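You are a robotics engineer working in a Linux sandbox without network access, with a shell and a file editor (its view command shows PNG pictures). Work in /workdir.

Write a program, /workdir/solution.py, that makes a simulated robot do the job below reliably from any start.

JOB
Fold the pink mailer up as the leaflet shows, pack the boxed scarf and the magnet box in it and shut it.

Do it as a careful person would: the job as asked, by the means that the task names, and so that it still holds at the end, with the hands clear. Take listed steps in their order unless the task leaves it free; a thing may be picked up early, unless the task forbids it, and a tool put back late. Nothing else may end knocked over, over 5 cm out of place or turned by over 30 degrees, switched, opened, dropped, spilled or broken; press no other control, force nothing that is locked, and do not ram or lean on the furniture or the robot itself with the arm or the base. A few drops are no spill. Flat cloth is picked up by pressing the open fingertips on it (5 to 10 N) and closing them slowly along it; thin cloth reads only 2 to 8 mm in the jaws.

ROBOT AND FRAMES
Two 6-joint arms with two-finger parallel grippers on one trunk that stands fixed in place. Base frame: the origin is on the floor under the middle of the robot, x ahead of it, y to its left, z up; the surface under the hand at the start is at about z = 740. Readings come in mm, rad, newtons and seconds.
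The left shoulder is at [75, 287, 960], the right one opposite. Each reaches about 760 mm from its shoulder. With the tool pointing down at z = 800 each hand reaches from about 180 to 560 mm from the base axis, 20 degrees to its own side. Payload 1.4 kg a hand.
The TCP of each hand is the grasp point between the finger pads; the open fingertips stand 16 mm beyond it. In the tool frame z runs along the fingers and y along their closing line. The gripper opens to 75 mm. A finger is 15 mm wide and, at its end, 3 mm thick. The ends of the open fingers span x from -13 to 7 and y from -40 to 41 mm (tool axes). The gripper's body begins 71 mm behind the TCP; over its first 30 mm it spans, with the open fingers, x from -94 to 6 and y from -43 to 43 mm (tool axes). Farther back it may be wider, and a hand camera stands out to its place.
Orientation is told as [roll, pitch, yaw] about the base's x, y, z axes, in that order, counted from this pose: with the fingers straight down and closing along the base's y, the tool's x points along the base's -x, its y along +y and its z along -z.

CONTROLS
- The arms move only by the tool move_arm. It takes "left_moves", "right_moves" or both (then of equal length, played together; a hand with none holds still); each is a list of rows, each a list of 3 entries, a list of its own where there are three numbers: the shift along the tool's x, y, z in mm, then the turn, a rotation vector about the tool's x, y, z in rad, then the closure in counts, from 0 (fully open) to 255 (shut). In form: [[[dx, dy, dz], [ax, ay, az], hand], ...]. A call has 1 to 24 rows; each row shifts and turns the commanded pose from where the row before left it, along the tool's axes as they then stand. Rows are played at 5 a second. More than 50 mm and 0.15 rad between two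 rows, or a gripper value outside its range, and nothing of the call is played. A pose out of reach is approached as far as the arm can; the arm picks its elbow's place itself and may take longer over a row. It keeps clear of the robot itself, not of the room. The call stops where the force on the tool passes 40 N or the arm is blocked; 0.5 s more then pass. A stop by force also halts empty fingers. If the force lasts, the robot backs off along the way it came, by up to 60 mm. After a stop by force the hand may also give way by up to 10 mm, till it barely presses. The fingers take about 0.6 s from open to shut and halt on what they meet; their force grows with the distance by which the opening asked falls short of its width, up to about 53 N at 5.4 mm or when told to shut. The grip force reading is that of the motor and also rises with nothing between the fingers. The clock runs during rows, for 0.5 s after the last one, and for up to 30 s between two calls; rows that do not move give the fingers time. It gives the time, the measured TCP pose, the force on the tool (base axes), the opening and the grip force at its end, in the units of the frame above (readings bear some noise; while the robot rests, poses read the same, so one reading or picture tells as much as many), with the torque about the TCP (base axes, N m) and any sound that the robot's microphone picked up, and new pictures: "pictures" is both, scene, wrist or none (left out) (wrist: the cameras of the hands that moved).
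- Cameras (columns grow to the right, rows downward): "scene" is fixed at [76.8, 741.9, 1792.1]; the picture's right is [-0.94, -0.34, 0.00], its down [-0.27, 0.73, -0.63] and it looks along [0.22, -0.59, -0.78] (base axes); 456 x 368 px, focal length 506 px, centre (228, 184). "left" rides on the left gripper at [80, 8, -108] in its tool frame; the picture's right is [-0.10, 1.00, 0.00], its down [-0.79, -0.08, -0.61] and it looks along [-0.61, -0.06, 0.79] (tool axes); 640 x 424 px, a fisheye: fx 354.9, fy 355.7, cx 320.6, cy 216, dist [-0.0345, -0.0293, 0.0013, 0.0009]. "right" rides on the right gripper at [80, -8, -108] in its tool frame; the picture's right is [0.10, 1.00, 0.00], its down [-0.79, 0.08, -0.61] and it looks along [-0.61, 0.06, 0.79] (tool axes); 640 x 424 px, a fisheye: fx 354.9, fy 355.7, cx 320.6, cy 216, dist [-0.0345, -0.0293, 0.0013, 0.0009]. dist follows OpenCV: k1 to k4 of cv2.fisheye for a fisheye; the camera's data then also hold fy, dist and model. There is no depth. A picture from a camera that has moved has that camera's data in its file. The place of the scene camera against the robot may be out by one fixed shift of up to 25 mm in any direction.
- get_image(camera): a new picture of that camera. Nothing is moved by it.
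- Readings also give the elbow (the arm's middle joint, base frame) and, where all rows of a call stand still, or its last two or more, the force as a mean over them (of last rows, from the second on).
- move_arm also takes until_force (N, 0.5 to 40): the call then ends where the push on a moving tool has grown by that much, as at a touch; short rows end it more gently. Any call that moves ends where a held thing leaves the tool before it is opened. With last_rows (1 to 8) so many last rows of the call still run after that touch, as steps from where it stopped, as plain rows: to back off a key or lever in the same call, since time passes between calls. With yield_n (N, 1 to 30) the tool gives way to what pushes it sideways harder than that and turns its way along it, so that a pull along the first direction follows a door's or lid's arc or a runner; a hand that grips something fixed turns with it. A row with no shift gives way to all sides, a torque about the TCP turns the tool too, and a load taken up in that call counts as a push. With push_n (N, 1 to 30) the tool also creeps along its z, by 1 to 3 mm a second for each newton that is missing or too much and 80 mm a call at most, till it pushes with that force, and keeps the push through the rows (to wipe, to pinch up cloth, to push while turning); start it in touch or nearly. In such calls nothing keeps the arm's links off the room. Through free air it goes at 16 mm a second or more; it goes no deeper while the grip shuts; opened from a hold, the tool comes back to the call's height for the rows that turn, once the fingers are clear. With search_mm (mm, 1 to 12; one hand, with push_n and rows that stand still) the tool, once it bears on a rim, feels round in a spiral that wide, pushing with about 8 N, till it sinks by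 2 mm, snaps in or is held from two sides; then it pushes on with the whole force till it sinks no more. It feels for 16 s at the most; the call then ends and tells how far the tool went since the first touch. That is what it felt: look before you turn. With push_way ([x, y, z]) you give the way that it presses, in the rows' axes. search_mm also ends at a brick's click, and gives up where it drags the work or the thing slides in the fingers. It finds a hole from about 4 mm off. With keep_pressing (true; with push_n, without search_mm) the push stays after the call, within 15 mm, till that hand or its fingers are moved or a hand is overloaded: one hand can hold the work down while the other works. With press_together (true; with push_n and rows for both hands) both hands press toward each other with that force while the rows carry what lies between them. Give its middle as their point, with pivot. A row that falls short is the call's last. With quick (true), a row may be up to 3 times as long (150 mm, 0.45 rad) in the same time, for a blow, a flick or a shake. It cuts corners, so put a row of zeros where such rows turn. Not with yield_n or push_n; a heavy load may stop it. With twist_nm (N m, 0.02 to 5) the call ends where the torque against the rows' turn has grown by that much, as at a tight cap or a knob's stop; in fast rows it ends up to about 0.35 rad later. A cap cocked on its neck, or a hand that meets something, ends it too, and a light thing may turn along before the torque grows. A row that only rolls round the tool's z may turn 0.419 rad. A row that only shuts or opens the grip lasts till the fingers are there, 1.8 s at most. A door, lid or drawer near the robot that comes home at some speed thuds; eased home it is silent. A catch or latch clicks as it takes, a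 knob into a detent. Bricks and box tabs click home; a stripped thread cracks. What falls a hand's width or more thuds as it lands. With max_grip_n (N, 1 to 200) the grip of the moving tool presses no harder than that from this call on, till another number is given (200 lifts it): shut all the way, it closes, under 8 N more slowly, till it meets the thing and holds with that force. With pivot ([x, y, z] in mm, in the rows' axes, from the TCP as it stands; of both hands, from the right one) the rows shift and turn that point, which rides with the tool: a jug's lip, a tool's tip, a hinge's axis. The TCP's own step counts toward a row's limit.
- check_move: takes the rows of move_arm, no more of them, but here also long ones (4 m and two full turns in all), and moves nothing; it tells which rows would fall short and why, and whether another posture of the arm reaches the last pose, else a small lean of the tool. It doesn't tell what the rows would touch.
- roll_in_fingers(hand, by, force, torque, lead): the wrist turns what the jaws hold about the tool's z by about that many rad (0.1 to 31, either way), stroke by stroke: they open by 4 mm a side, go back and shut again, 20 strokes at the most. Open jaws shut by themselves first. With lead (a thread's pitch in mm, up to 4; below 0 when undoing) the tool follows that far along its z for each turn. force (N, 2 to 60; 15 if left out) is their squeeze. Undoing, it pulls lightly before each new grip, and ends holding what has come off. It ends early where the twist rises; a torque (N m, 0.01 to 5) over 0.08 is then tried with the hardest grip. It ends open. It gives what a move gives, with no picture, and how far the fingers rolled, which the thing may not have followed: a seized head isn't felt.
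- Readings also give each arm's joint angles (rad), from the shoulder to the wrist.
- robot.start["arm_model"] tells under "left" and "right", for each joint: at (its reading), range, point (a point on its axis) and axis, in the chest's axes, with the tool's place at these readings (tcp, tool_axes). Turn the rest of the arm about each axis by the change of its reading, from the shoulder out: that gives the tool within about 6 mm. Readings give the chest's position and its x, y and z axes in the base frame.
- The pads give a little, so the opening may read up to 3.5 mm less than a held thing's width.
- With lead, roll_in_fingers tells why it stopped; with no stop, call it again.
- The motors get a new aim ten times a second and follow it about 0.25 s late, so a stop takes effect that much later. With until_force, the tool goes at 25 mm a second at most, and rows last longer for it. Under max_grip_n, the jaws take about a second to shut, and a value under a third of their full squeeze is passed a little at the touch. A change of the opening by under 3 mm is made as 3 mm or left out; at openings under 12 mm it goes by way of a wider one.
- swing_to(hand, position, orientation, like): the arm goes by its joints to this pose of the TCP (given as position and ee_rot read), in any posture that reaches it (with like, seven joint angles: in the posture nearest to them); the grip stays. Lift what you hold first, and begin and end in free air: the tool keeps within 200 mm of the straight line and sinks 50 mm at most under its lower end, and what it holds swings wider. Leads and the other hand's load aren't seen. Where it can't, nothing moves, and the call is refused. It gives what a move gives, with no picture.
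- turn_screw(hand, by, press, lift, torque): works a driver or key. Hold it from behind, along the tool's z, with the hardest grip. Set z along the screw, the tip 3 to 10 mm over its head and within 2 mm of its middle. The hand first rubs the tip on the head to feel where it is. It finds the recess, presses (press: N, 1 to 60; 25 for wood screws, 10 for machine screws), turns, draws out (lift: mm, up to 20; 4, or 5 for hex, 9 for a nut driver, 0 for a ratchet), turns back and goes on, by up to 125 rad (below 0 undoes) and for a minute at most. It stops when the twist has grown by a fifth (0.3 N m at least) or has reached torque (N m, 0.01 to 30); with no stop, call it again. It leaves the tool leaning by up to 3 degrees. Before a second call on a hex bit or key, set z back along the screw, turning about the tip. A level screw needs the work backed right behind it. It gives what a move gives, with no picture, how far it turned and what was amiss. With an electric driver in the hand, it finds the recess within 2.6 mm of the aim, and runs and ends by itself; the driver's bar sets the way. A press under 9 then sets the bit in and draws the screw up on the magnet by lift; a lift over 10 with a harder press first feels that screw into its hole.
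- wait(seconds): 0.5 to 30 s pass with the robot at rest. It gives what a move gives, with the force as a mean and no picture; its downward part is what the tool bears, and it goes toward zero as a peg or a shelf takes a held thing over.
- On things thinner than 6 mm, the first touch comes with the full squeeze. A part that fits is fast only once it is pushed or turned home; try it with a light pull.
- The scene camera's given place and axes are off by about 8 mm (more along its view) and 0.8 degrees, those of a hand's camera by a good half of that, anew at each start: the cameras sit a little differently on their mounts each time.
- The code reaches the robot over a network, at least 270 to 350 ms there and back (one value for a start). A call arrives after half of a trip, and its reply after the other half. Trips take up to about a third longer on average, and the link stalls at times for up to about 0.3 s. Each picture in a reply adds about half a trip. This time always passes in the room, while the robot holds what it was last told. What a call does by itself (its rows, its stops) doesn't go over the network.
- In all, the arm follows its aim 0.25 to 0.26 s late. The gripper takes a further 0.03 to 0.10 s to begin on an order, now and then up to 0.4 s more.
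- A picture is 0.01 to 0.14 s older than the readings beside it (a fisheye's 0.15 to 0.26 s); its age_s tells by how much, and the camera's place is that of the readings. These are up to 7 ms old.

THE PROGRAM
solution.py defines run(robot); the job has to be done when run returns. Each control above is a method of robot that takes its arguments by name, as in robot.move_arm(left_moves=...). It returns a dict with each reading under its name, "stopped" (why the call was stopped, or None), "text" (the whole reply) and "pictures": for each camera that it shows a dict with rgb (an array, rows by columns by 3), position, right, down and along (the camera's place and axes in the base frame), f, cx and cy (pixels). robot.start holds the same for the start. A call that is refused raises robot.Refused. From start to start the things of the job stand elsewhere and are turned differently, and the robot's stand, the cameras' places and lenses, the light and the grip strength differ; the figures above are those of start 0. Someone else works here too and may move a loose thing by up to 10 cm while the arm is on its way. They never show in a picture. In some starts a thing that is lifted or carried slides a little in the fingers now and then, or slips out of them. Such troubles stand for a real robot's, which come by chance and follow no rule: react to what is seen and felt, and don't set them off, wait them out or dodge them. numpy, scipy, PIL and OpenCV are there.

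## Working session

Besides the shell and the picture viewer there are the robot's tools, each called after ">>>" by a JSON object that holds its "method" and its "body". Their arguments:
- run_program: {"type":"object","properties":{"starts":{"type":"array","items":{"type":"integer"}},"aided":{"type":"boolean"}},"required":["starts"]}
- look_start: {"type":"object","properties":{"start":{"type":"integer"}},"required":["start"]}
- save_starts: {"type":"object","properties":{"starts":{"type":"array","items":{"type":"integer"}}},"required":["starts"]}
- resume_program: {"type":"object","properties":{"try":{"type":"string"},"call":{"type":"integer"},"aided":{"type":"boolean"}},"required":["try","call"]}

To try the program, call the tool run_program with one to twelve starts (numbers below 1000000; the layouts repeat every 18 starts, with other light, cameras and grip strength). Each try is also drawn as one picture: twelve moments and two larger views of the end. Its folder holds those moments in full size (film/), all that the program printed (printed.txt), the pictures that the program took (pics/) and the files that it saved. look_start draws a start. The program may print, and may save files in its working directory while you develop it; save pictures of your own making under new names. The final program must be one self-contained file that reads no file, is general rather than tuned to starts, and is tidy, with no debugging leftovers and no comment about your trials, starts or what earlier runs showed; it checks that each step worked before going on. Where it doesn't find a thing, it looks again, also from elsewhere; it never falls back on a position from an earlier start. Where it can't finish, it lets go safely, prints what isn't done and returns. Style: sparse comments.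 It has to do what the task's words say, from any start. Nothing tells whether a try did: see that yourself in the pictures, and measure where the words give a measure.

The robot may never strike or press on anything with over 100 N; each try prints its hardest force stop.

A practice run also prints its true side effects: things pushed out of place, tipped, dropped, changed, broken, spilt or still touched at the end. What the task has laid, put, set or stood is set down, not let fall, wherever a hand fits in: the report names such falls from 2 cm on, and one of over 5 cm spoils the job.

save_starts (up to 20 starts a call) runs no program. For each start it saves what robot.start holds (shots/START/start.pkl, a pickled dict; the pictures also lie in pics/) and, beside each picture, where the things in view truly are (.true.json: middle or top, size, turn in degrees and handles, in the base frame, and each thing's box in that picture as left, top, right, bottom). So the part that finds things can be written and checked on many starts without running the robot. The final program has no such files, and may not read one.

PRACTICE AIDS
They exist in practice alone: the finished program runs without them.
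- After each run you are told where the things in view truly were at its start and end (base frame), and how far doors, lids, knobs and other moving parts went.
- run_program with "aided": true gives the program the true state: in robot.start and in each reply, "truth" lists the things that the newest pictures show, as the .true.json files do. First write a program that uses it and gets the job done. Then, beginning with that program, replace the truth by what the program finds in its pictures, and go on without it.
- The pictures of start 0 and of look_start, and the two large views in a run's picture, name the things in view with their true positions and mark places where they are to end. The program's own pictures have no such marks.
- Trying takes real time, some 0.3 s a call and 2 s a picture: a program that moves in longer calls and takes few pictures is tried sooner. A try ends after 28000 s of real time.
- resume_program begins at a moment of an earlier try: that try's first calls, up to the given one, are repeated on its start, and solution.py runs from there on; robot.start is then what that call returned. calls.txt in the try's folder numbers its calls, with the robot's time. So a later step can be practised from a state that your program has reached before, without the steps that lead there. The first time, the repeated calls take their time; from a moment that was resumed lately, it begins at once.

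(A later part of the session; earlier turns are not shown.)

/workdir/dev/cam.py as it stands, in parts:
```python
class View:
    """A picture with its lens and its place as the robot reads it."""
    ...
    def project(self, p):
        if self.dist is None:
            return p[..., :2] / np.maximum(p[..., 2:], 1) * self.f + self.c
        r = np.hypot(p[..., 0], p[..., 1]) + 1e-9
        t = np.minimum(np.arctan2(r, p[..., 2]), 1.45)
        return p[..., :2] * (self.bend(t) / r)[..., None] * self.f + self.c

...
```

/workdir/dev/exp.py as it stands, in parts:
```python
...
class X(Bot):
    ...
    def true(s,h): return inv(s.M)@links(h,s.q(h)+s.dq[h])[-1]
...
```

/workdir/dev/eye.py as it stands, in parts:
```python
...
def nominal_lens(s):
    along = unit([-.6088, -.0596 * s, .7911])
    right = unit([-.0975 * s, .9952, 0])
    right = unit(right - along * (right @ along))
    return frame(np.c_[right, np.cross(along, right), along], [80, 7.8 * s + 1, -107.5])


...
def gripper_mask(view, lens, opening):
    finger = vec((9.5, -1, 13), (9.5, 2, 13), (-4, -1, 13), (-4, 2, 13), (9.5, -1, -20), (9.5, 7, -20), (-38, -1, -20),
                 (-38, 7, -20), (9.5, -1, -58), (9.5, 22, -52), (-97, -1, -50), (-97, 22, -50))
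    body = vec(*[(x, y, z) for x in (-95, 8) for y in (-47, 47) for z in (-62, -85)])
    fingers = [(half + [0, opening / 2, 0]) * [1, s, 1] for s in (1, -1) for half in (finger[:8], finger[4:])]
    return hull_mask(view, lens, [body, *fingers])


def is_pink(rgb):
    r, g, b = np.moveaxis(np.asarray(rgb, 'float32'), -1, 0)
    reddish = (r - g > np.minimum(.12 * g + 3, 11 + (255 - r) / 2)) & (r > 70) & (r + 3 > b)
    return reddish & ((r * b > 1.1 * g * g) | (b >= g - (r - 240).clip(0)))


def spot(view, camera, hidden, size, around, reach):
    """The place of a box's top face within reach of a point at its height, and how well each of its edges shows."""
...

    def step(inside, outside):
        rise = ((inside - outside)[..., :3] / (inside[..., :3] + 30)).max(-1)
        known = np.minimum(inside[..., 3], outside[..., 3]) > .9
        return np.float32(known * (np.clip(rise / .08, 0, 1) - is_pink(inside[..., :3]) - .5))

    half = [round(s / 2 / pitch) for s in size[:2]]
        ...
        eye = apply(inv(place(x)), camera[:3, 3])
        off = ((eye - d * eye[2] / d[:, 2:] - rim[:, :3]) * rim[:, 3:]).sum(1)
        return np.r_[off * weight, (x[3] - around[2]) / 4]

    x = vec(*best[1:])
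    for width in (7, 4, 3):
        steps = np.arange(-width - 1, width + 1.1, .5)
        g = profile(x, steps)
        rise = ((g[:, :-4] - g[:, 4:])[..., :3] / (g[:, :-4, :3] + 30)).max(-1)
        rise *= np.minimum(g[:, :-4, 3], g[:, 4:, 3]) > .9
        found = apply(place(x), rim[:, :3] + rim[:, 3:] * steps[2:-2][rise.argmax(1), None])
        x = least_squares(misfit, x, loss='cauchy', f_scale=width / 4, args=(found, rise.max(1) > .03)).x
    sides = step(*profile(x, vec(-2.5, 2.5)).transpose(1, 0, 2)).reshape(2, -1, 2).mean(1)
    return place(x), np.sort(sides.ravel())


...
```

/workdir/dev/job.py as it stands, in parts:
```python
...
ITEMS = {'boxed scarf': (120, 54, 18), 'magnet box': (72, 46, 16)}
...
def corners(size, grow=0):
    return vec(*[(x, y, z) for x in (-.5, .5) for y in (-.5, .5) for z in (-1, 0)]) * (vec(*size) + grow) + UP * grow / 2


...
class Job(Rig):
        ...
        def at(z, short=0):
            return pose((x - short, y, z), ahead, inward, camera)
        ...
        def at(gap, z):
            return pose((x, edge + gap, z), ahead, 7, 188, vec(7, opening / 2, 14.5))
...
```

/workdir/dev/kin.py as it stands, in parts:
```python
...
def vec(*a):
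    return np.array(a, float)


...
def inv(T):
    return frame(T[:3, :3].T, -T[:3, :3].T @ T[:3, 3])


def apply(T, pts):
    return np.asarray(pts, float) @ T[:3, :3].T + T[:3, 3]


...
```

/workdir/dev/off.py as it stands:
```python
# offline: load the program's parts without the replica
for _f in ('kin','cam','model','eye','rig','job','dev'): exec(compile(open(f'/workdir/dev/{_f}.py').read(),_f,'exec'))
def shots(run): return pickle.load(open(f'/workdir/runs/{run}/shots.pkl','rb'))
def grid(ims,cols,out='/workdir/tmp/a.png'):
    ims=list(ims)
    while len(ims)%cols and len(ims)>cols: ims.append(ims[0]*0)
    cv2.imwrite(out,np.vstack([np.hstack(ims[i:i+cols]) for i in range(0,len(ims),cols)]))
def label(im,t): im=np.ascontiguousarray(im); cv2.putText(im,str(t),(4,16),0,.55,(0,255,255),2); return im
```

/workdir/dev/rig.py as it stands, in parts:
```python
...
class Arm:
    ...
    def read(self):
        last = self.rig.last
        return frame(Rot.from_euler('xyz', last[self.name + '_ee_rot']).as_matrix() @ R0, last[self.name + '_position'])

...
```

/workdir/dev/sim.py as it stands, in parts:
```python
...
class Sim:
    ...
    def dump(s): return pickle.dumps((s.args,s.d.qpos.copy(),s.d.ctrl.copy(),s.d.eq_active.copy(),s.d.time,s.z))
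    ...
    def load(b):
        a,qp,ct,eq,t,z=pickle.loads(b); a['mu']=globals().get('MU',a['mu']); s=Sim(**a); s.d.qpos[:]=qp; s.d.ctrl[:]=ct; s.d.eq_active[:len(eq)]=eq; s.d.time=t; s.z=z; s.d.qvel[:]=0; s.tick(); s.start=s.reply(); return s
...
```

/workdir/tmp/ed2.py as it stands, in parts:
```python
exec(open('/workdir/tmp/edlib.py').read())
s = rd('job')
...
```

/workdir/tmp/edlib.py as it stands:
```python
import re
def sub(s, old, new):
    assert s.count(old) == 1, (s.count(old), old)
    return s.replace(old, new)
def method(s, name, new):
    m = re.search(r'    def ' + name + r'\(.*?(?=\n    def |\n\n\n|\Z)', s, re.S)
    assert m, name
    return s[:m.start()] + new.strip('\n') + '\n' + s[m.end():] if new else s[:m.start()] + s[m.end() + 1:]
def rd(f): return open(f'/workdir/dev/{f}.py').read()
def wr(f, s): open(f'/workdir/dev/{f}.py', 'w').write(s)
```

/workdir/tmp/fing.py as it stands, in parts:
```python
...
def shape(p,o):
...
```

View /workdir/tmp/a.png

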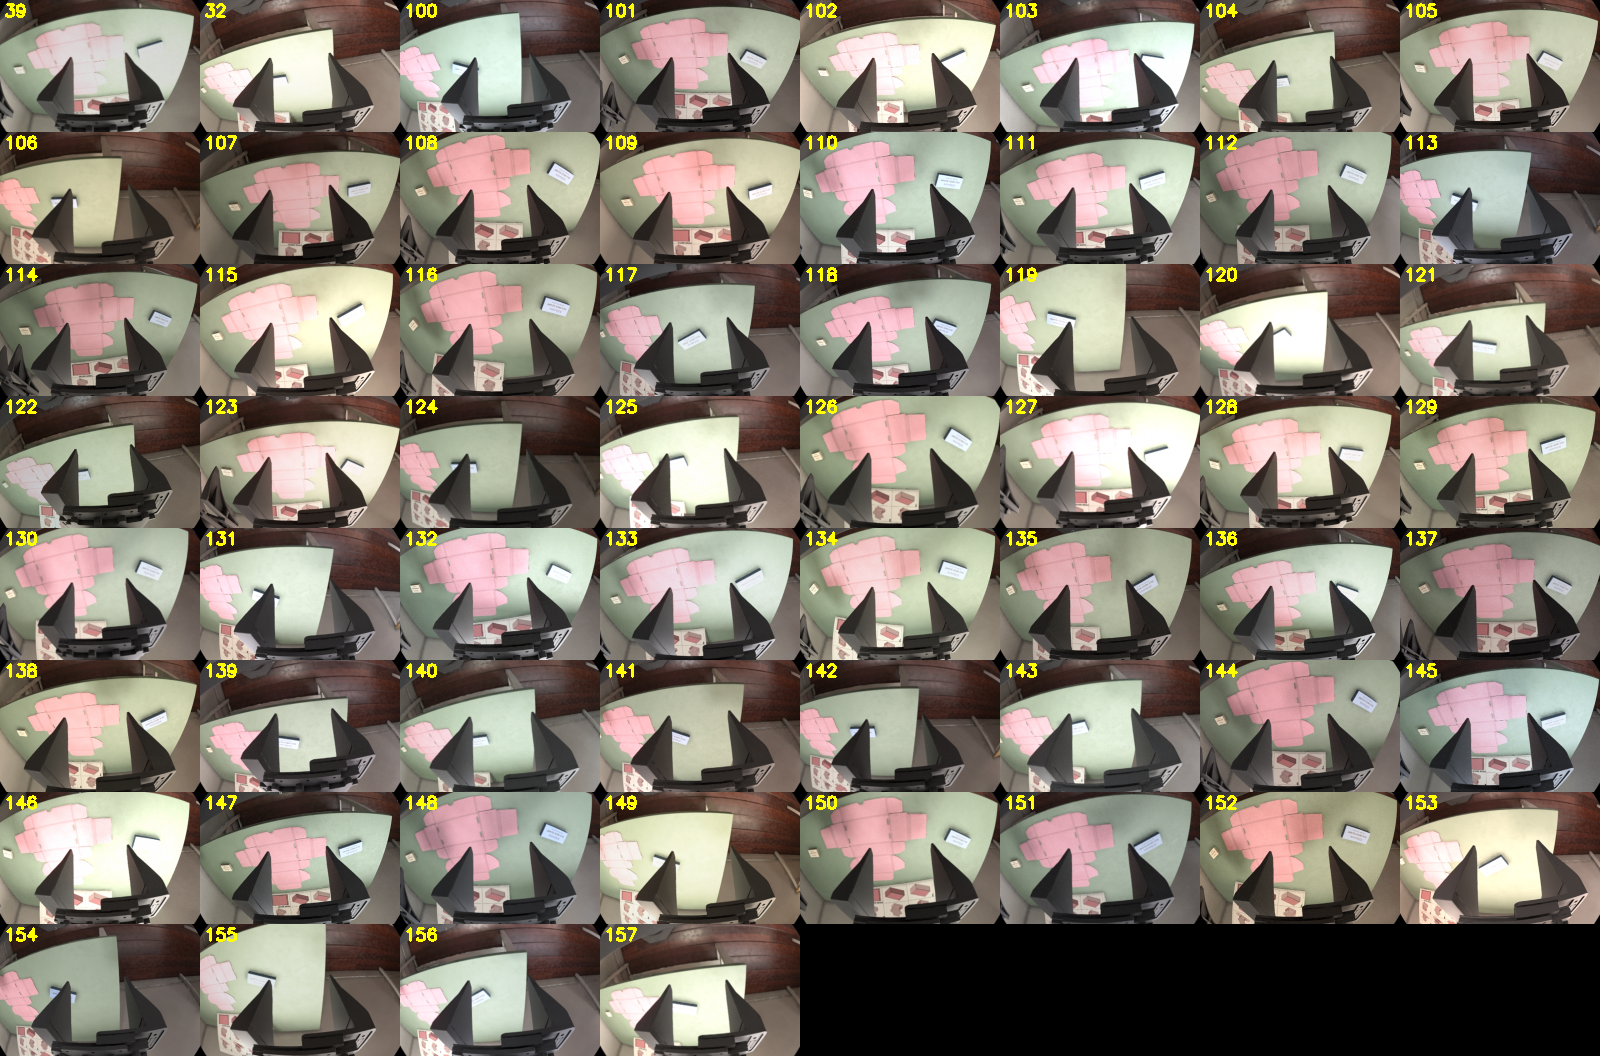

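```bash
cd /workdir; grep -n "find " runs/044_start32/out.txt | head -12; cat > tmp/s4.py <<'E'
exec(open('/workdir/dev/off.py').read())
S=[z for z in shots('044_start32') if 'item' in z][:8]
ims=[label(cv2.resize(z['pic']['rgb'][...,::-1],None,fx=.75,fy=.75,interpolation=cv2.INTER_AREA),f"{z['n']} {z['arm']}") for z in S if z['arm']=='left']
st=pickle.load(open(f'/workdir/shots/32/start.pkl','rb'))
ims.append(cv2.resize(st['pictures']['scene']['rgb'][...,::-1],ims[0].shape[1::-1]))
ims.append(cv2.resize(st['pictures']['right']['rgb'][...,::-1],ims[0].shape[1::-1]))
grid(ims,3)
E
python tmp/s4.py
```

```text
144: 404 l find boxed scarf NONE true [138. 326.   9.] 89 tilt 0
145: 407 r find boxed scarf NONE true [138. 326.   9.] 89 tilt 0
146: 410 l find boxed scarf NONE true [138. 326.   9.] 89 tilt 0
147: 413 r find boxed scarf NONE true [138. 326.   9.] 89 tilt 0
148: 416 l find boxed scarf NONE true [138. 326.   9.] 89 tilt 0
149: 419 r find boxed scarf NONE true [138. 326.   9.] 89 tilt 0
150: 422 l find boxed scarf NONE true [138. 326.   9.] 89 tilt 0
151: 425 r find boxed scarf NONE true [138. 326.   9.] 89 tilt 0
157: 440 l find boxed scarf NONE true [138. 326.   9.] 89 tilt 0
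158: 443 r find boxed scarf NONE true [138. 326.   9.] 89 tilt 0
159: 446 l find boxed scarf NONE true [138. 326.   9.] 89 tilt 0
160: 449 r find boxed scarf NONE true [138. 326.   9.] 89 tilt 0
```

View /workdir/tmp/a.png

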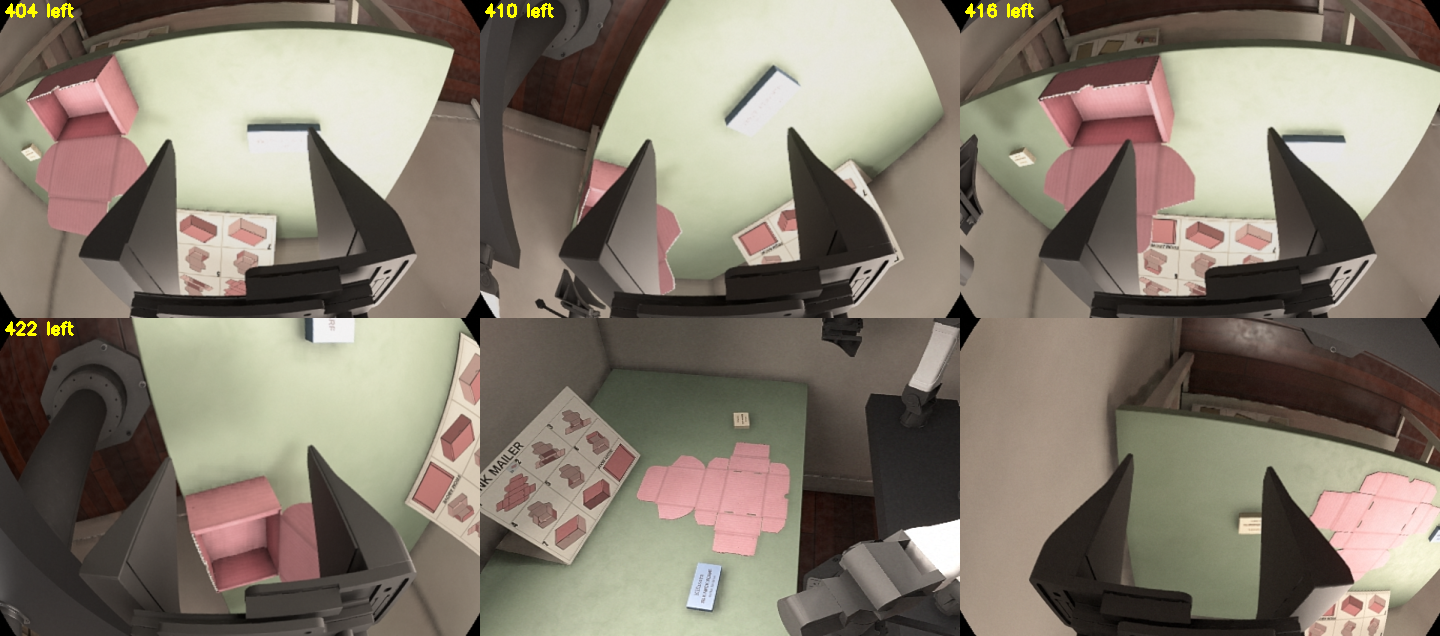

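```bash
cd /workdir; cat > tmp/s3.py <<'E'
exec(open('/workdir/dev/off.py').read())
ims=[]
for n in [39,32]+list(range(100,146)):
    st=pickle.load(open(f'/workdir/shots/{n}/start.pkl','rb'))
    ims.append(label(cv2.resize(st['pictures']['scene']['rgb'][...,::-1],(200,161),interpolation=cv2.INTER_AREA),n))
grid(ims,8)
E
python tmp/s3.py
```

```text
(no output)
```

View /workdir/tmp/a.png

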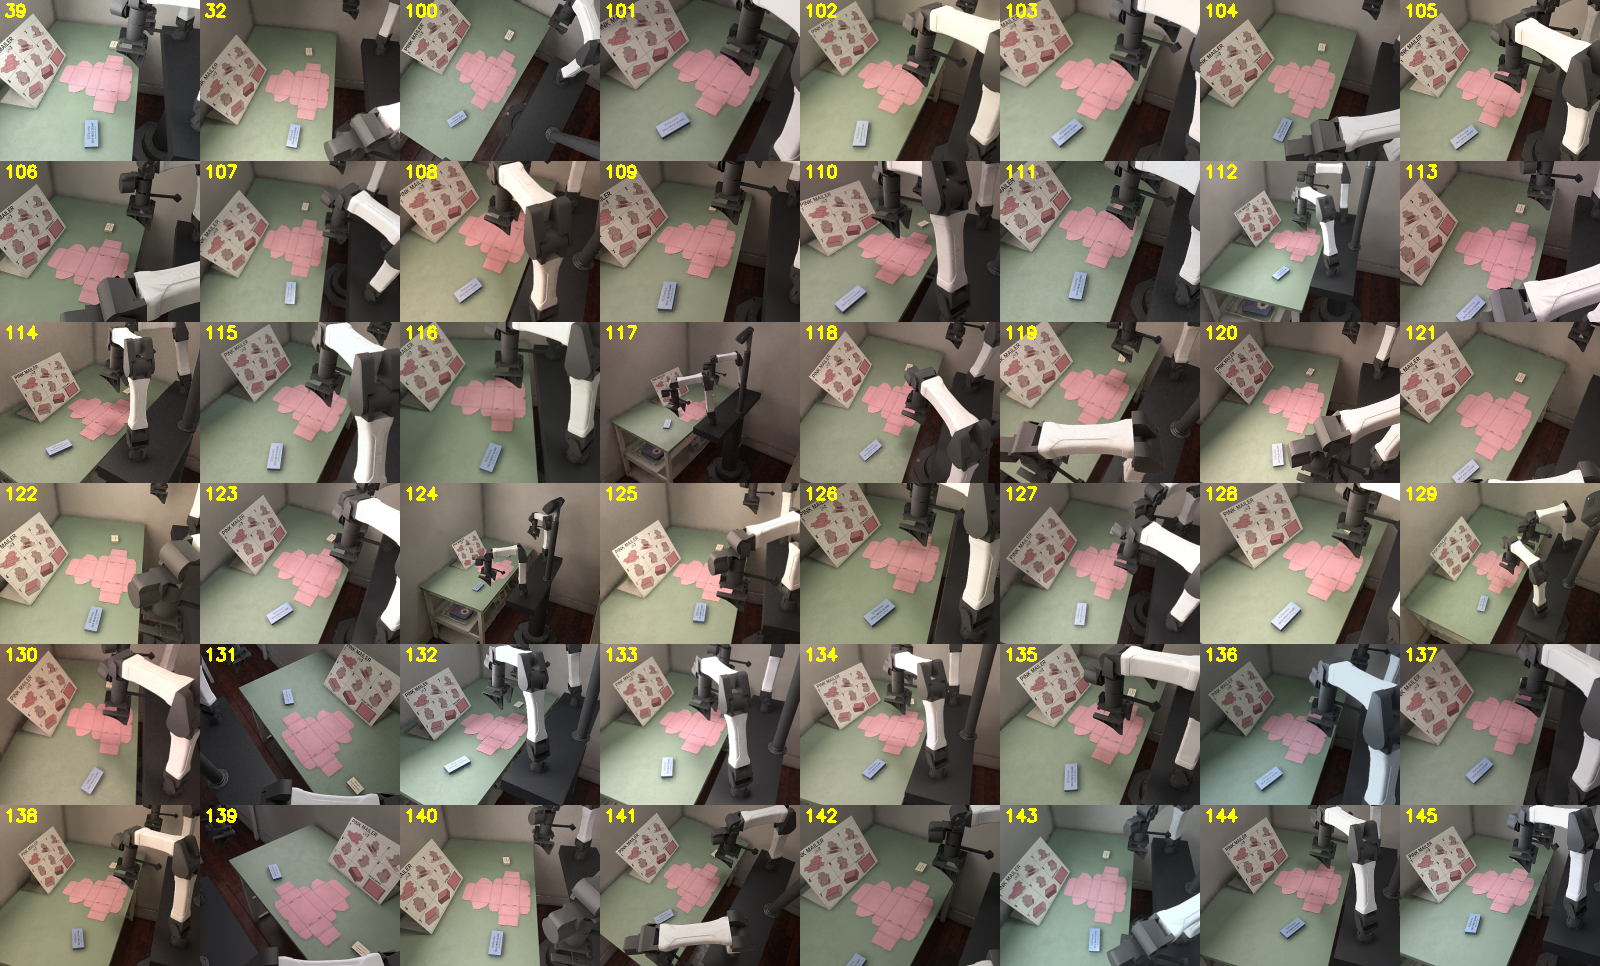

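```bash
cd /workdir; cat > tmp/s5.py <<'E'
exec(open('/workdir/dev/off.py').read())
import json
ims=[]
for n in [39,32,102,103,115,120,123,125,127,146,149,153]:
    st=pickle.load(open(f'/workdir/shots/{n}/start.pkl','rb'))
    rgb=st['pictures']['left']['rgb']
    T={t['name']:t for t in json.load(open(f'/workdir/shots/{n}/pics/000_left.true.json'))['things']}
    l,t,r,b=T['boxed scarf']['box']; cx,cy=(l+r)//2,(t+b)//2
    im=rgb[max(0,cy-50):cy+50,max(0,cx-70):cx+70]
    g=cv2.GaussianBlur(rgb,(0,0),1)
    print(n,'scarf',g[cy+8,cx],g[cy+12,cx-10],'table',g[cy-40,cx],g[cy,min(cx+60,639)],'noise',rgb[cy-45:cy-35,cx-5:cx+5].std((0,1)).round(1), 'max',rgb.max((0,1)))
    im=cv2.resize(im[...,::-1],(420,300),interpolation=cv2.INTER_CUBIC)
    ims.append(label(((im.astype(float)-170).clip(0)*3).astype('uint8'),n))
grid(ims,4)
E
python tmp/s5.py
```

```text
39 scarf [215 216 214] [215 216 214] table [200 209 191] [209 214 204] noise [3.3 2.5 3.5] max [232 232 225]
32 scarf [252 250 250] [251 250 250] table [253 252 238] [251 249 239] noise [1.4 1.1 2.9] max [255 255 254]
102 scarf [252 251 251] [254 253 254] table [255 255 229] [254 254 234] noise [1.2 1.2 2.7] max [255 255 255]
103 scarf [254 255 255] [254 255 254] table [228 250 234] [250 253 254] noise [5.4 5.  6. ] max [255 255 255]
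115 scarf [255 254 253] [254 253 252] table [241 237 200] [255 255 225] noise [6.5 6.3 5.6] max [255 255 255]
120 scarf [255 255 255] [255 254 255] table [255 255 238] [255 255 255] noise [ 5.2  5.  14.1] max [255 255 255]
123 scarf [249 242 239] [251 244 240] table [245 239 215] [249 244 226] noise [3.4 3.1 4.7] max [255 248 246]
125 scarf [253 253 253] [236 236 238] table [242 250 223] [254 254 246] noise [3.2 3.2 3.3] max [255 255 255]
127 scarf [254 255 255] [255 255 255] table [254 254 254] [255 255 255] noise [0.6 0.6 0.5] max [255 255 255]
146 scarf [254 255 255] [254 254 253] table [250 255 228] [254 254 245] noise [8.4 4.6 8.5] max [255 255 255]
149 scarf [53 47 39] [55 48 42] table [240 243 212] [243 245 217] noise [1.8 1.5 2.5] max [253 250 247]
153 scarf [255 255 255] [255 255 255] table [239 231 197] [254 254 225] noise [9.6 9.5 8.1] max [255 255 255]
```

View /workdir/tmp/a.png

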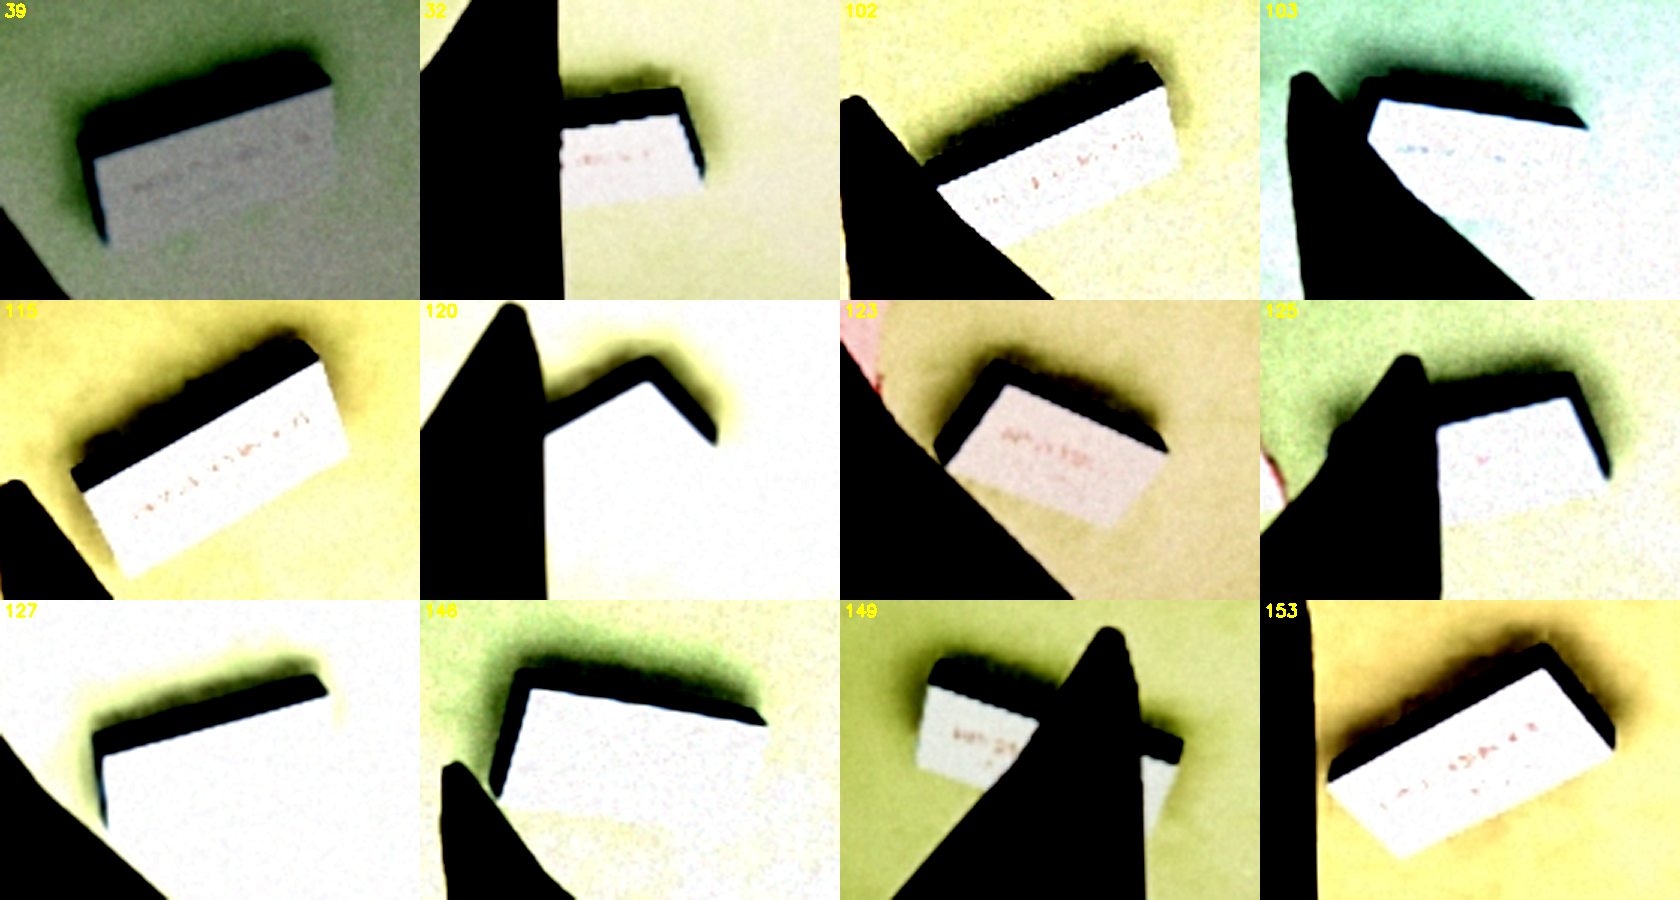

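```bash
cd /workdir; cat > tmp/f1.py <<'E'
import sys,os
os.environ['OMP_NUM_THREADS']=os.environ['OPENBLAS_NUM_THREADS']='1'
exec(open('/workdir/dev/off.py').read()); cv2.setNumThreads(1)
import json
D=[]
for r in sorted(glob.glob('/workdir/runs/04[34]_*')):
    name=r.split('/')[-1]
    for z in shots(name):
        if 'item' in z:
            t=z['things'].get(z['item'])
            if t: D.append(dict(src=name[-2:]+':'+str(z['n']),pic=z['pic'],base=z['base'],lens=z['lens'],opening=z['opening'],item=z['item'],around=z['around'],reach=z['reach'],true=vec(*t['centre']),yaw=t['yaw'],arm=z['arm']))
for n in [39,32]+list(range(100,158)):
    st=pickle.load(open(f'/workdir/shots/{n}/start.pkl','rb'))
    T={t['name']:t for c in ('left','right','scene') for t in json.load(open(f'/workdir/shots/{n}/pics/000_{c}.true.json'))['things']}
    if n in range(100,118): print(n,[(T[k]['centre'][:2],T[k]['yaw']) for k in ('pink mailer','boxed scarf','magnet box') if k in T])
    for cam,item in (('left','boxed scarf'),('scene','boxed scarf'),('scene','magnet box')):
        if item not in T: continue
        t=T[item]; pic=st['pictures'][cam]
        D.append(dict(src=f'S{n}',pic=pic,base=View(pic).pose,lens=nominal_lens(1),opening=75,item=item,around=vec(425,270*np.sign(t['centre'][1]),740+ITEMS[item][2]),reach=280,true=vec(*t['centre']),yaw=t['yaw'],arm=cam))
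pickle.dump(D,open('tmp/items.pkl','wb')); print(len(D))
E
python tmp/f1.py; cp dev/eye.py tmp/eye_044.py; cp dev/job.py tmp/job_044.py; cp dev/rig.py tmp/rig_044.py
cat > tmp/f2.py <<'E'
import sys,os,time
os.environ['OMP_NUM_THREADS']=os.environ['OPENBLAS_NUM_THREADS']='1'
exec(open('/workdir/dev/off.py').read()); cv2.setNumThreads(1)
if sys.argv[1]!='new': exec(open(sys.argv[1]).read())
D=pickle.load(open('tmp/items.pkl','rb')); res=[]; t0=time.time()
for z in D:
    if len(sys.argv)>3 and not eval(sys.argv[3]): continue
    v=View(z['pic']); hid=gripper_mask(v,z['lens'],z['opening']) if z['arm']!='scene' else np.zeros(v.rgb.shape[:2],'uint8')
    U,e=spot(v,z['base'],hid,ITEMS[z['item']],z['around'],z['reach'])
    e=e[int(z['reach']==50 and z['item']=='boxed scarf'):]
    yaw=(math.degrees(math.atan2(U[1,0],U[0,0]))-z['yaw']+90)%180-90
    res.append(dict(src=z['src'],arm=z['arm'],item=z['item'],reach=z['reach'],q=e.mean()+e[0],d=np.linalg.norm(U[:2,3]-z['true'][:2]),dz=U[2,3]-z['around'][2],yaw=yaw,U=U,e=e))
pickle.dump(res,open(sys.argv[2],'wb')); print(time.time()-t0)
E
python - <<'E'
import sys; sys.path.insert(0,'.')
exec(open('/workdir/tmp/edlib.py').read())
s=rd('eye')
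s=sub(s,'''    def step(inside, outside):
        rise = ((inside - outside)[..., :3] / (inside[..., :3] + 30)).max(-1)
        known = np.minimum(inside[..., 3], outside[..., 3]) > .9
        return np.float32(known * (np.clip(rise / .08, 0, 1) - is_pink(inside[..., :3]) - .5))
''','''    def contrast(inside, outside):
        """How much brighter the inside is or, where glare evens that out, how much less green."""
        d = (inside - outside)[..., :3]
        return np.maximum((d / (inside[..., :3] + 30)).max(-1), d @ np.float32([.5, -1, .5]) / 75 * (outside[..., 1] > 170))

    def step(inside, outside):
        known = np.minimum(inside[..., 3], outside[..., 3]) > .9
        return np.float32(known * (np.clip(contrast(inside, outside) / .08, 0, 1) - is_pink(inside[..., :3]) - .5))
''')
s=sub(s,'''        rise = ((g[:, :-4] - g[:, 4:])[..., :3] / (g[:, :-4, :3] + 30)).max(-1)
        rise *= np.minimum(g[:, :-4, 3], g[:, 4:, 3]) > .9
''','''        rise = contrast(g[:, :-4], g[:, 4:]) * (np.minimum(g[:, :-4, 3], g[:, 4:, 3]) > .9)
''')
wr('eye',s)
E
python tmp/f2.py tmp/eye_044.py tmp/f_old.pkl "z['src'] in ('S39','S32')"
```

```text
100 [([431.0, -130.0], -90.0), ([496.0, 217.0], -116.0), ([499.0, -458.0], -87.0)]
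101 [([381.0, -80.0], -90.0), ([449.0, 257.0], -114.0), ([415.0, -402.0], -79.0)]
102 [([481.0, -30.0], -90.0), ([518.0, 343.0], -65.0), ([527.0, -358.0], -98.0)]
103 [([481.0, 20.0], -90.0), ([505.0, 341.0], -107.0), ([542.0, -303.0], -86.0)]
104 [([481.0, -30.0], -90.0), ([527.0, 293.0], -91.0), ([529.0, -356.0], -80.0)]
105 [([431.0, 20.0], -90.0), ([498.0, 335.0], -117.0), ([469.0, -305.0], -101.0)]
106 [([481.0, -80.0], -90.0), ([524.0, 275.0], -91.0), ([534.0, -398.0], -88.0)]
107 [([431.0, 20.0], -90.0), ([457.0, 341.0], -82.0), ([488.0, -309.0], -91.0)]
108 [([331.0, -80.0], -90.0), ([385.0, 270.0], -118.0), ([381.0, -399.0], -89.0)]
109 [([431.0, 20.0], -90.0), ([508.0, 365.0], -76.0), ([501.0, -305.0], -91.0)]
110 [([381.0, -30.0], -90.0), ([441.0, 331.0], -101.0), ([411.0, -353.0], -110.0)]
111 [([431.0, 20.0], -90.0), ([455.0, 356.0], -77.0), ([462.0, -308.0], -95.0)]
112 [([331.0, -80.0], -90.0), ([388.0, 288.0], -112.0), ([391.0, -403.0], -87.0)]
113 [([431.0, -30.0], -90.0), ([502.0, 302.0], -113.0), ([461.0, -352.0], -89.0)]
114 [([381.0, 19.0], -90.0), ([438.0, 377.0], -111.0), ([432.0, -300.0], -95.0)]
115 [([381.0, -130.0], -90.0), ([431.0, 229.0], -64.0), ([430.0, -450.0], -90.0)]
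116 [([331.0, -80.0], -90.0), ([367.0, 272.0], -107.0), ([370.0, -406.0], -70.0)]
117 [([381.0, 70.0], -90.0), ([460.0, 415.0], -60.0), ([408.0, -241.0], -82.0)]
398
9.30009913444519
```

```bash
cd /workdir; (python tmp/f2.py tmp/eye_044.py tmp/f_old.pkl "z['arm']!='scene'" & python tmp/f2.py new tmp/f_new.pkl & wait); cat > tmp/f3.py <<'E'
import pickle,sys,numpy as np
A={(r['src'],r['arm'],r['item']):r for r in pickle.load(open(sys.argv[1],'rb'))}
B={(r['src'],r['arm'],r['item']):r for r in pickle.load(open(sys.argv[2],'rb'))}
ok=lambda r:r['q']>.45 and abs(r['dz'])<15
import collections
C=collections.Counter()
for k,b in B.items():
    a=A.get(k); grp=(k[0][0]=='S' and k[1],b['item'][:5],b['reach'])
    lim=60 if k[0][0]=='S' else 25
    C[grp,'new',ok(b),b['d']<lim]+=1
    if a: C[grp,'old',ok(a),a['d']<lim]+=1
    if a and (ok(a)!=ok(b) or (ok(b) and np.linalg.norm(a['U'][:3,3]-b['U'][:3,3])>2)) or (ok(b) and b['d']>lim) or (not ok(b) and b['d']<lim and k[1]!='scene'): print(k,b['reach'],*( [f"old q{a['q']:.2f} d{a['d']:.0f} dz{a['dz']:.0f}"] if a else []),f"new q{b['q']:.2f} d{b['d']:.0f} dz{b['dz']:.0f} yaw{b['yaw']:.0f}",b['e'].round(1))
for k in sorted(C,key=str): print(k,C[k])
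E
python tmp/f3.py tmp/f_old.pkl tmp/f_new.pkl
```

```text
276.7088875770569
431.619047164917
('20:380', 'right', 'magnet box') 130 old q0.29 d14 dz0 new q0.29 d14 dz0 yaw-2 [0.  0.3 0.4 0.5]
('24:379', 'left', 'boxed scarf') 50 old q0.09 d19 dz31 new q0.09 d19 dz31 yaw-2 [0.  0.1 0.2]
('24:420', 'left', 'boxed scarf') 50 old q0.32 d13 dz27 new q0.32 d13 dz27 yaw6 [0.1 0.1 0.3]
('24:461', 'left', 'boxed scarf') 50 old q0.12 d17 dz33 new q0.12 d17 dz33 yaw-0 [0.  0.1 0.2]
('34:396', 'left', 'boxed scarf') 280 old q0.36 d7 dz-3 new q0.36 d7 dz-3 yaw-1 [0.  0.5 0.5 0.5]
('32:404', 'left', 'boxed scarf') 280 old q0.18 d278 dz1 new q0.24 d8 dz0 yaw1 [0.  0.1 0.4 0.5]
('32:410', 'left', 'boxed scarf') 280 old q0.35 d11 dz-1 new q0.83 d11 dz0 yaw1 [0.4 0.5 0.5 0.5]
('32:422', 'left', 'boxed scarf') 280 old q0.18 d8 dz1 new q0.18 d8 dz1 yaw1 [0.  0.1 0.1 0.5]
('32:440', 'left', 'boxed scarf') 280 old q0.19 d275 dz-0 new q0.23 d9 dz0 yaw1 [0.  0.  0.4 0.5]
('32:446', 'left', 'boxed scarf') 280 old q0.17 d12 dz0 new q0.65 d12 dz1 yaw1 [0.2 0.5 0.5 0.5]
('32:458', 'left', 'boxed scarf') 280 old q0.19 d8 dz1 new q0.19 d8 dz1 yaw1 [0.  0.1 0.1 0.5]
('32:476', 'left', 'boxed scarf') 280 old q0.19 d275 dz-1 new q0.22 d10 dz0 yaw0 [0.  0.  0.4 0.5]
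('32:482', 'left', 'boxed scarf') 280 old q0.38 d12 dz0 new q0.91 d12 dz1 yaw0 [0.4 0.5 0.5 0.5]
('32:494', 'left', 'boxed scarf') 280 old q0.19 d9 dz0 new q0.19 d9 dz1 yaw1 [0.  0.1 0.1 0.5]
('37:420', 'left', 'boxed scarf') 280 old q0.25 d4 dz-4 new q0.63 d4 dz-4 yaw0 [0.2 0.4 0.5 0.5]
('47:408', 'left', 'boxed scarf') 280 old q1.00 d3 dz-17 new q1.00 d3 dz-17 yaw-1 [0.5 0.5 0.5 0.5]
('49:428', 'left', 'boxed scarf') 130 old q0.30 d8 dz-6 new q0.30 d8 dz-6 yaw-0 [0.  0.4 0.4 0.5]
('52:418', 'right', 'magnet box') 280 old q1.00 d26 dz-2 new q1.00 d26 dz-2 yaw-1 [0.5 0.5 0.5 0.5]
('S32', 'left', 'boxed scarf') 280 old q0.52 d372 dz-9 new q0.52 d372 dz-9 yaw-81 [0.2 0.3 0.3 0.5]
('S100', 'left', 'boxed scarf') 280 old q0.13 d33 dz0 new q0.30 d11 dz-7 yaw3 [0.1 0.1 0.2 0.5]
('S102', 'left', 'boxed scarf') 280 old q0.27 d37 dz-14 new q0.69 d37 dz-14 yaw-1 [0.3 0.3 0.5 0.5]
('S106', 'left', 'boxed scarf') 280 old q0.34 d41 dz-10 new q0.34 d41 dz-10 yaw-2 [0.  0.2 0.5 0.5]
('S110', 'left', 'boxed scarf') 280 old q0.98 d19 dz-18 new q0.98 d19 dz-18 yaw0 [0.5 0.5 0.5 0.5]
('S110', 'scene', 'magnet box') 280 new q0.97 d62 dz11 yaw0 [0.5 0.5 0.5 0.5]
('S111', 'left', 'boxed scarf') 280 old q1.00 d12 dz-19 new q1.00 d12 dz-20 yaw3 [0.5 0.5 0.5 0.5]
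('S112', 'left', 'boxed scarf') 280 old q1.00 d15 dz-27 new q1.00 d15 dz-26 yaw0 [0.5 0.5 0.5 0.5]
('S113', 'left', 'boxed scarf') 280 old q0.38 d42 dz-7 new q0.38 d42 dz-7 yaw-5 [0.1 0.2 0.3 0.5]
('S114', 'left', 'boxed scarf') 280 old q1.00 d15 dz-22 new q1.00 d15 dz-22 yaw-1 [0.5 0.5 0.5 0.5]
('S118', 'left', 'boxed scarf') 280 old q0.30 d14 dz-11 new q0.30 d14 dz-11 yaw2 [0.  0.  0.5 0.5]
('S123', 'left', 'boxed scarf') 280 old q-0.07 d17 dz0 new q0.18 d17 dz0 yaw-1 [0.  0.  0.2 0.5]
('S124', 'left', 'boxed scarf') 280 old q0.27 d42 dz-7 new q0.29 d42 dz-7 yaw-3 [0.  0.2 0.3 0.5]
('S125', 'left', 'boxed scarf') 280 old q-0.19 d300 dz-1 new q0.29 d12 dz1 yaw1 [0.1 0.1 0.2 0.5]
('S126', 'left', 'boxed scarf') 280 old q1.00 d22 dz17 new q1.00 d22 dz17 yaw0 [0.5 0.5 0.5 0.5]
('S128', 'left', 'boxed scarf') 280 old q0.23 d29 dz-16 new q0.90 d23 dz-29 yaw-0 [0.4 0.5 0.5 0.5]
('S129', 'left', 'boxed scarf') 280 old q1.00 d11 dz-21 new q1.00 d11 dz-21 yaw3 [0.5 0.5 0.5 0.5]
('S131', 'left', 'boxed scarf') 280 old q0.45 d39 dz-7 new q0.45 d39 dz-7 yaw-6 [0.1 0.2 0.5 0.5]
('S132', 'left', 'boxed scarf') 280 old q0.79 d12 dz-23 new q1.00 d11 dz-25 yaw-1 [0.5 0.5 0.5 0.5]
('S135', 'left', 'boxed scarf') 280 old q0.29 d17 dz30 new q0.29 d17 dz30 yaw1 [0.  0.3 0.3 0.5]
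('S136', 'left', 'boxed scarf') 280 old q0.12 d21 dz0 new q0.31 d21 dz-1 yaw2 [0.1 0.1 0.3 0.5]
('S137', 'left', 'boxed scarf') 280 old q0.61 d38 dz26 new q0.61 d38 dz26 yaw-4 [0.2 0.4 0.4 0.5]
('S139', 'left', 'boxed scarf') 280 old q0.28 d44 dz34 new q0.29 d44 dz33 yaw2 [0.  0.3 0.3 0.5]
('S140', 'left', 'boxed scarf') 280 old q0.75 d371 dz-1 new q0.75 d371 dz-1 yaw-82 [0.3 0.4 0.4 0.5]
('S141', 'left', 'boxed scarf') 280 old q0.25 d16 dz10 new q0.25 d16 dz10 yaw-1 [0.  0.2 0.3 0.5]
('S142', 'left', 'boxed scarf') 280 old q0.17 d42 dz-7 new q0.19 d42 dz-6 yaw-5 [0.  0.1 0.2 0.5]
('S143', 'left', 'boxed scarf') 280 old q0.15 d14 dz5 new q0.16 d14 dz4 yaw1 [-0.1  0.1  0.2  0.5]
('S146', 'left', 'boxed scarf') 280 old q0.00 d312 dz0 new q-0.33 d29 dz6 yaw-0 [-0.4  0.   0.4  0.5]
('S147', 'left', 'boxed scarf') 280 old q0.78 d17 dz-22 new q0.78 d17 dz-23 yaw4 [0.3 0.5 0.5 0.5]
('S148', 'left', 'boxed scarf') 280 old q1.00 d16 dz-17 new q1.00 d16 dz-17 yaw2 [0.5 0.5 0.5 0.5]
('S149', 'left', 'boxed scarf') 280 old q0.34 d32 dz-2 new q0.39 d32 dz-4 yaw-5 [0.1 0.2 0.5 0.5]
('S151', 'left', 'boxed scarf') 280 old q0.38 d11 dz-10 new q0.38 d11 dz-10 yaw4 [0.  0.5 0.5 0.5]
('S153', 'left', 'boxed scarf') 280 old q0.31 d35 dz10 new q1.00 d36 dz9 yaw-2 [0.5 0.5 0.5 0.5]
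('S154', 'left', 'boxed scarf') 280 old q0.34 d2 dz-5 new q0.34 d2 dz-5 yaw3 [0.1 0.1 0.2 0.5]
('S156', 'left', 'boxed scarf') 280 old q0.26 d20 dz-19 new q0.26 d20 dz-19 yaw3 [0.  0.2 0.4 0.5]
('S157', 'left', 'boxed scarf') 280 old q-0.26 d47 dz0 new q0.30 d41 dz51 yaw1 [0.  0.4 0.4 0.5]
(('left', 'boxed', 280), 'new', np.False_, np.False_) 8
(('left', 'boxed', 280), 'new', np.False_, np.True_) 31
(('left', 'boxed', 280), 'new', np.True_, np.False_) 2
(('left', 'boxed', 280), 'new', np.True_, np.True_) 19
(('left', 'boxed', 280), 'old', np.False_, np.False_) 10
(('left', 'boxed', 280), 'old', np.False_, np.True_) 31
(('left', 'boxed', 280), 'old', np.True_, np.False_) 2
(('left', 'boxed', 280), 'old', np.True_, np.True_) 17
(('scene', 'boxed', 280), 'new', np.False_, np.False_) 7
(('scene', 'boxed', 280), 'new', np.False_, np.True_) 12
(('scene', 'boxed', 280), 'new', np.True_, np.True_) 41
(('scene', 'magne', 280), 'new', np.False_, np.False_) 33
(('scene', 'magne', 280), 'new', np.False_, np.True_) 24
(('scene', 'magne', 280), 'new', np.True_, np.False_) 1
(('scene', 'magne', 280), 'new', np.True_, np.True_) 2
((False, 'boxed', 130), 'new', np.False_, np.True_) 1
((False, 'boxed', 130), 'new', np.True_, np.True_) 39
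((False, 'boxed', 130), 'old', np.False_, np.True_) 1
((False, 'boxed', 130), 'old', np.True_, np.True_) 39
((False, 'boxed', 280), 'new', np.False_, np.False_) 42
((False, 'boxed', 280), 'new', np.False_, np.True_) 8
((False, 'boxed', 280), 'new', np.True_, np.True_) 24
((False, 'boxed', 280), 'old', np.False_, np.False_) 45
((False, 'boxed', 280), 'old', np.False_, np.True_) 9
((False, 'boxed', 280), 'old', np.True_, np.True_) 20
((False, 'boxed', 50), 'new', np.False_, np.True_) 3
((False, 'boxed', 50), 'new', np.True_, np.True_) 19
((False, 'boxed', 50), 'old', np.False_, np.True_) 3
((False, 'boxed', 50), 'old', np.True_, np.True_) 19
((False, 'magne', 130), 'new', np.False_, np.True_) 1
((False, 'magne', 130), 'new', np.True_, np.True_) 38
((False, 'magne', 130), 'old', np.False_, np.True_) 1
((False, 'magne', 130), 'old', np.True_, np.True_) 38
((False, 'magne', 280), 'new', np.False_, np.False_) 6
((False, 'magne', 280), 'new', np.True_, np.False_) 1
((False, 'magne', 280), 'new', np.True_, np.True_) 18
((False, 'magne', 280), 'old', np.False_, np.False_) 6
((False, 'magne', 280), 'old', np.True_, np.False_) 1
((False, 'magne', 280), 'old', np.True_, np.True_) 18
((False, 'magne', 50), 'new', np.True_, np.True_) 18
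((False, 'magne', 50), 'old', np.True_, np.True_) 18
```

```bash
cd /workdir; cat > tmp/f4.py <<'E'
exec(open('/workdir/dev/off.py').read())
D={(z['src'],z['arm'],z['item']):z for z in pickle.load(open('tmp/items.pkl','rb'))}
ims=[]
for r in pickle.load(open('tmp/f_new.pkl','rb')):
    e=r['e']; q3=e[1:].mean()+e[1]
    if r['d']>65 and r['arm']!='scene' and (q3>.45 or r['q']>.3):
        z=D[r['src'],r['arm'],r['item']]; print(r['src'],r['arm'],r['item'],round(r['q'],2),round(q3,2),e.round(1),r['U'][:3,3],r['dz'])
        v=View(z['pic']); im=np.ascontiguousarray(v.rgb[...,::-1]); at=v.project(apply(inv(z['base'])@r['U'],corners(ITEMS[r['item']])[[1,3,7,5]]))
        cv2.polylines(im,[at.round().astype('int32')],True,(0,0,255),1); ims.append(label(cv2.resize(im,None,fx=.7,fy=.7),r['src']))
grid(ims[:6],3)
E
python tmp/f4.py
```

```text
34:433 right magnet box 0.36 0.58 [0.  0.2 0.5 0.5] [ 373.5 -104.7  808.2] 52.18349745271826
32:419 right boxed scarf 0.26 0.59 [0.  0.2 0.3 0.5] [ 587.1 -357.1  714.7] -43.34361702744286
32:455 right boxed scarf 0.26 0.56 [0.  0.2 0.3 0.5] [ 588.6 -355.7  713. ] -45.027687923134636
32:479 right boxed scarf 0.29 0.69 [0.  0.3 0.4 0.5] [ 592.  -376.5  713.7] -44.34274175685266
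32:491 right boxed scarf 0.25 0.55 [0.  0.2 0.3 0.5] [ 586.9 -353.7  717. ] -40.96629097067512
46:459 right magnet box 0.49 0.57 [0.2 0.2 0.5 0.5] [370.5 -94.5 802.6] 46.57150518522269
52:412 right magnet box 0.75 0.84 [0.3 0.4 0.5 0.5] [363.7 -90.8 799. ] 42.979381923973165
52:415 left magnet box 0.32 0.58 [0.  0.2 0.5 0.5] [275.6  24.2 798.4] 42.402283534736284
S32 left boxed scarf 0.52 0.63 [0.2 0.3 0.3 0.5] [247.4  47.1 748.9] -9.130409758458654
S130 left boxed scarf 0.04 0.67 [-0.2  0.3  0.3  0.5] [243.7 462.5 758. ] -0.006230897894965892
S140 left boxed scarf 0.75 0.78 [0.3 0.4 0.4 0.5] [237.9  59.9 757.2] -0.8263359135639803
```

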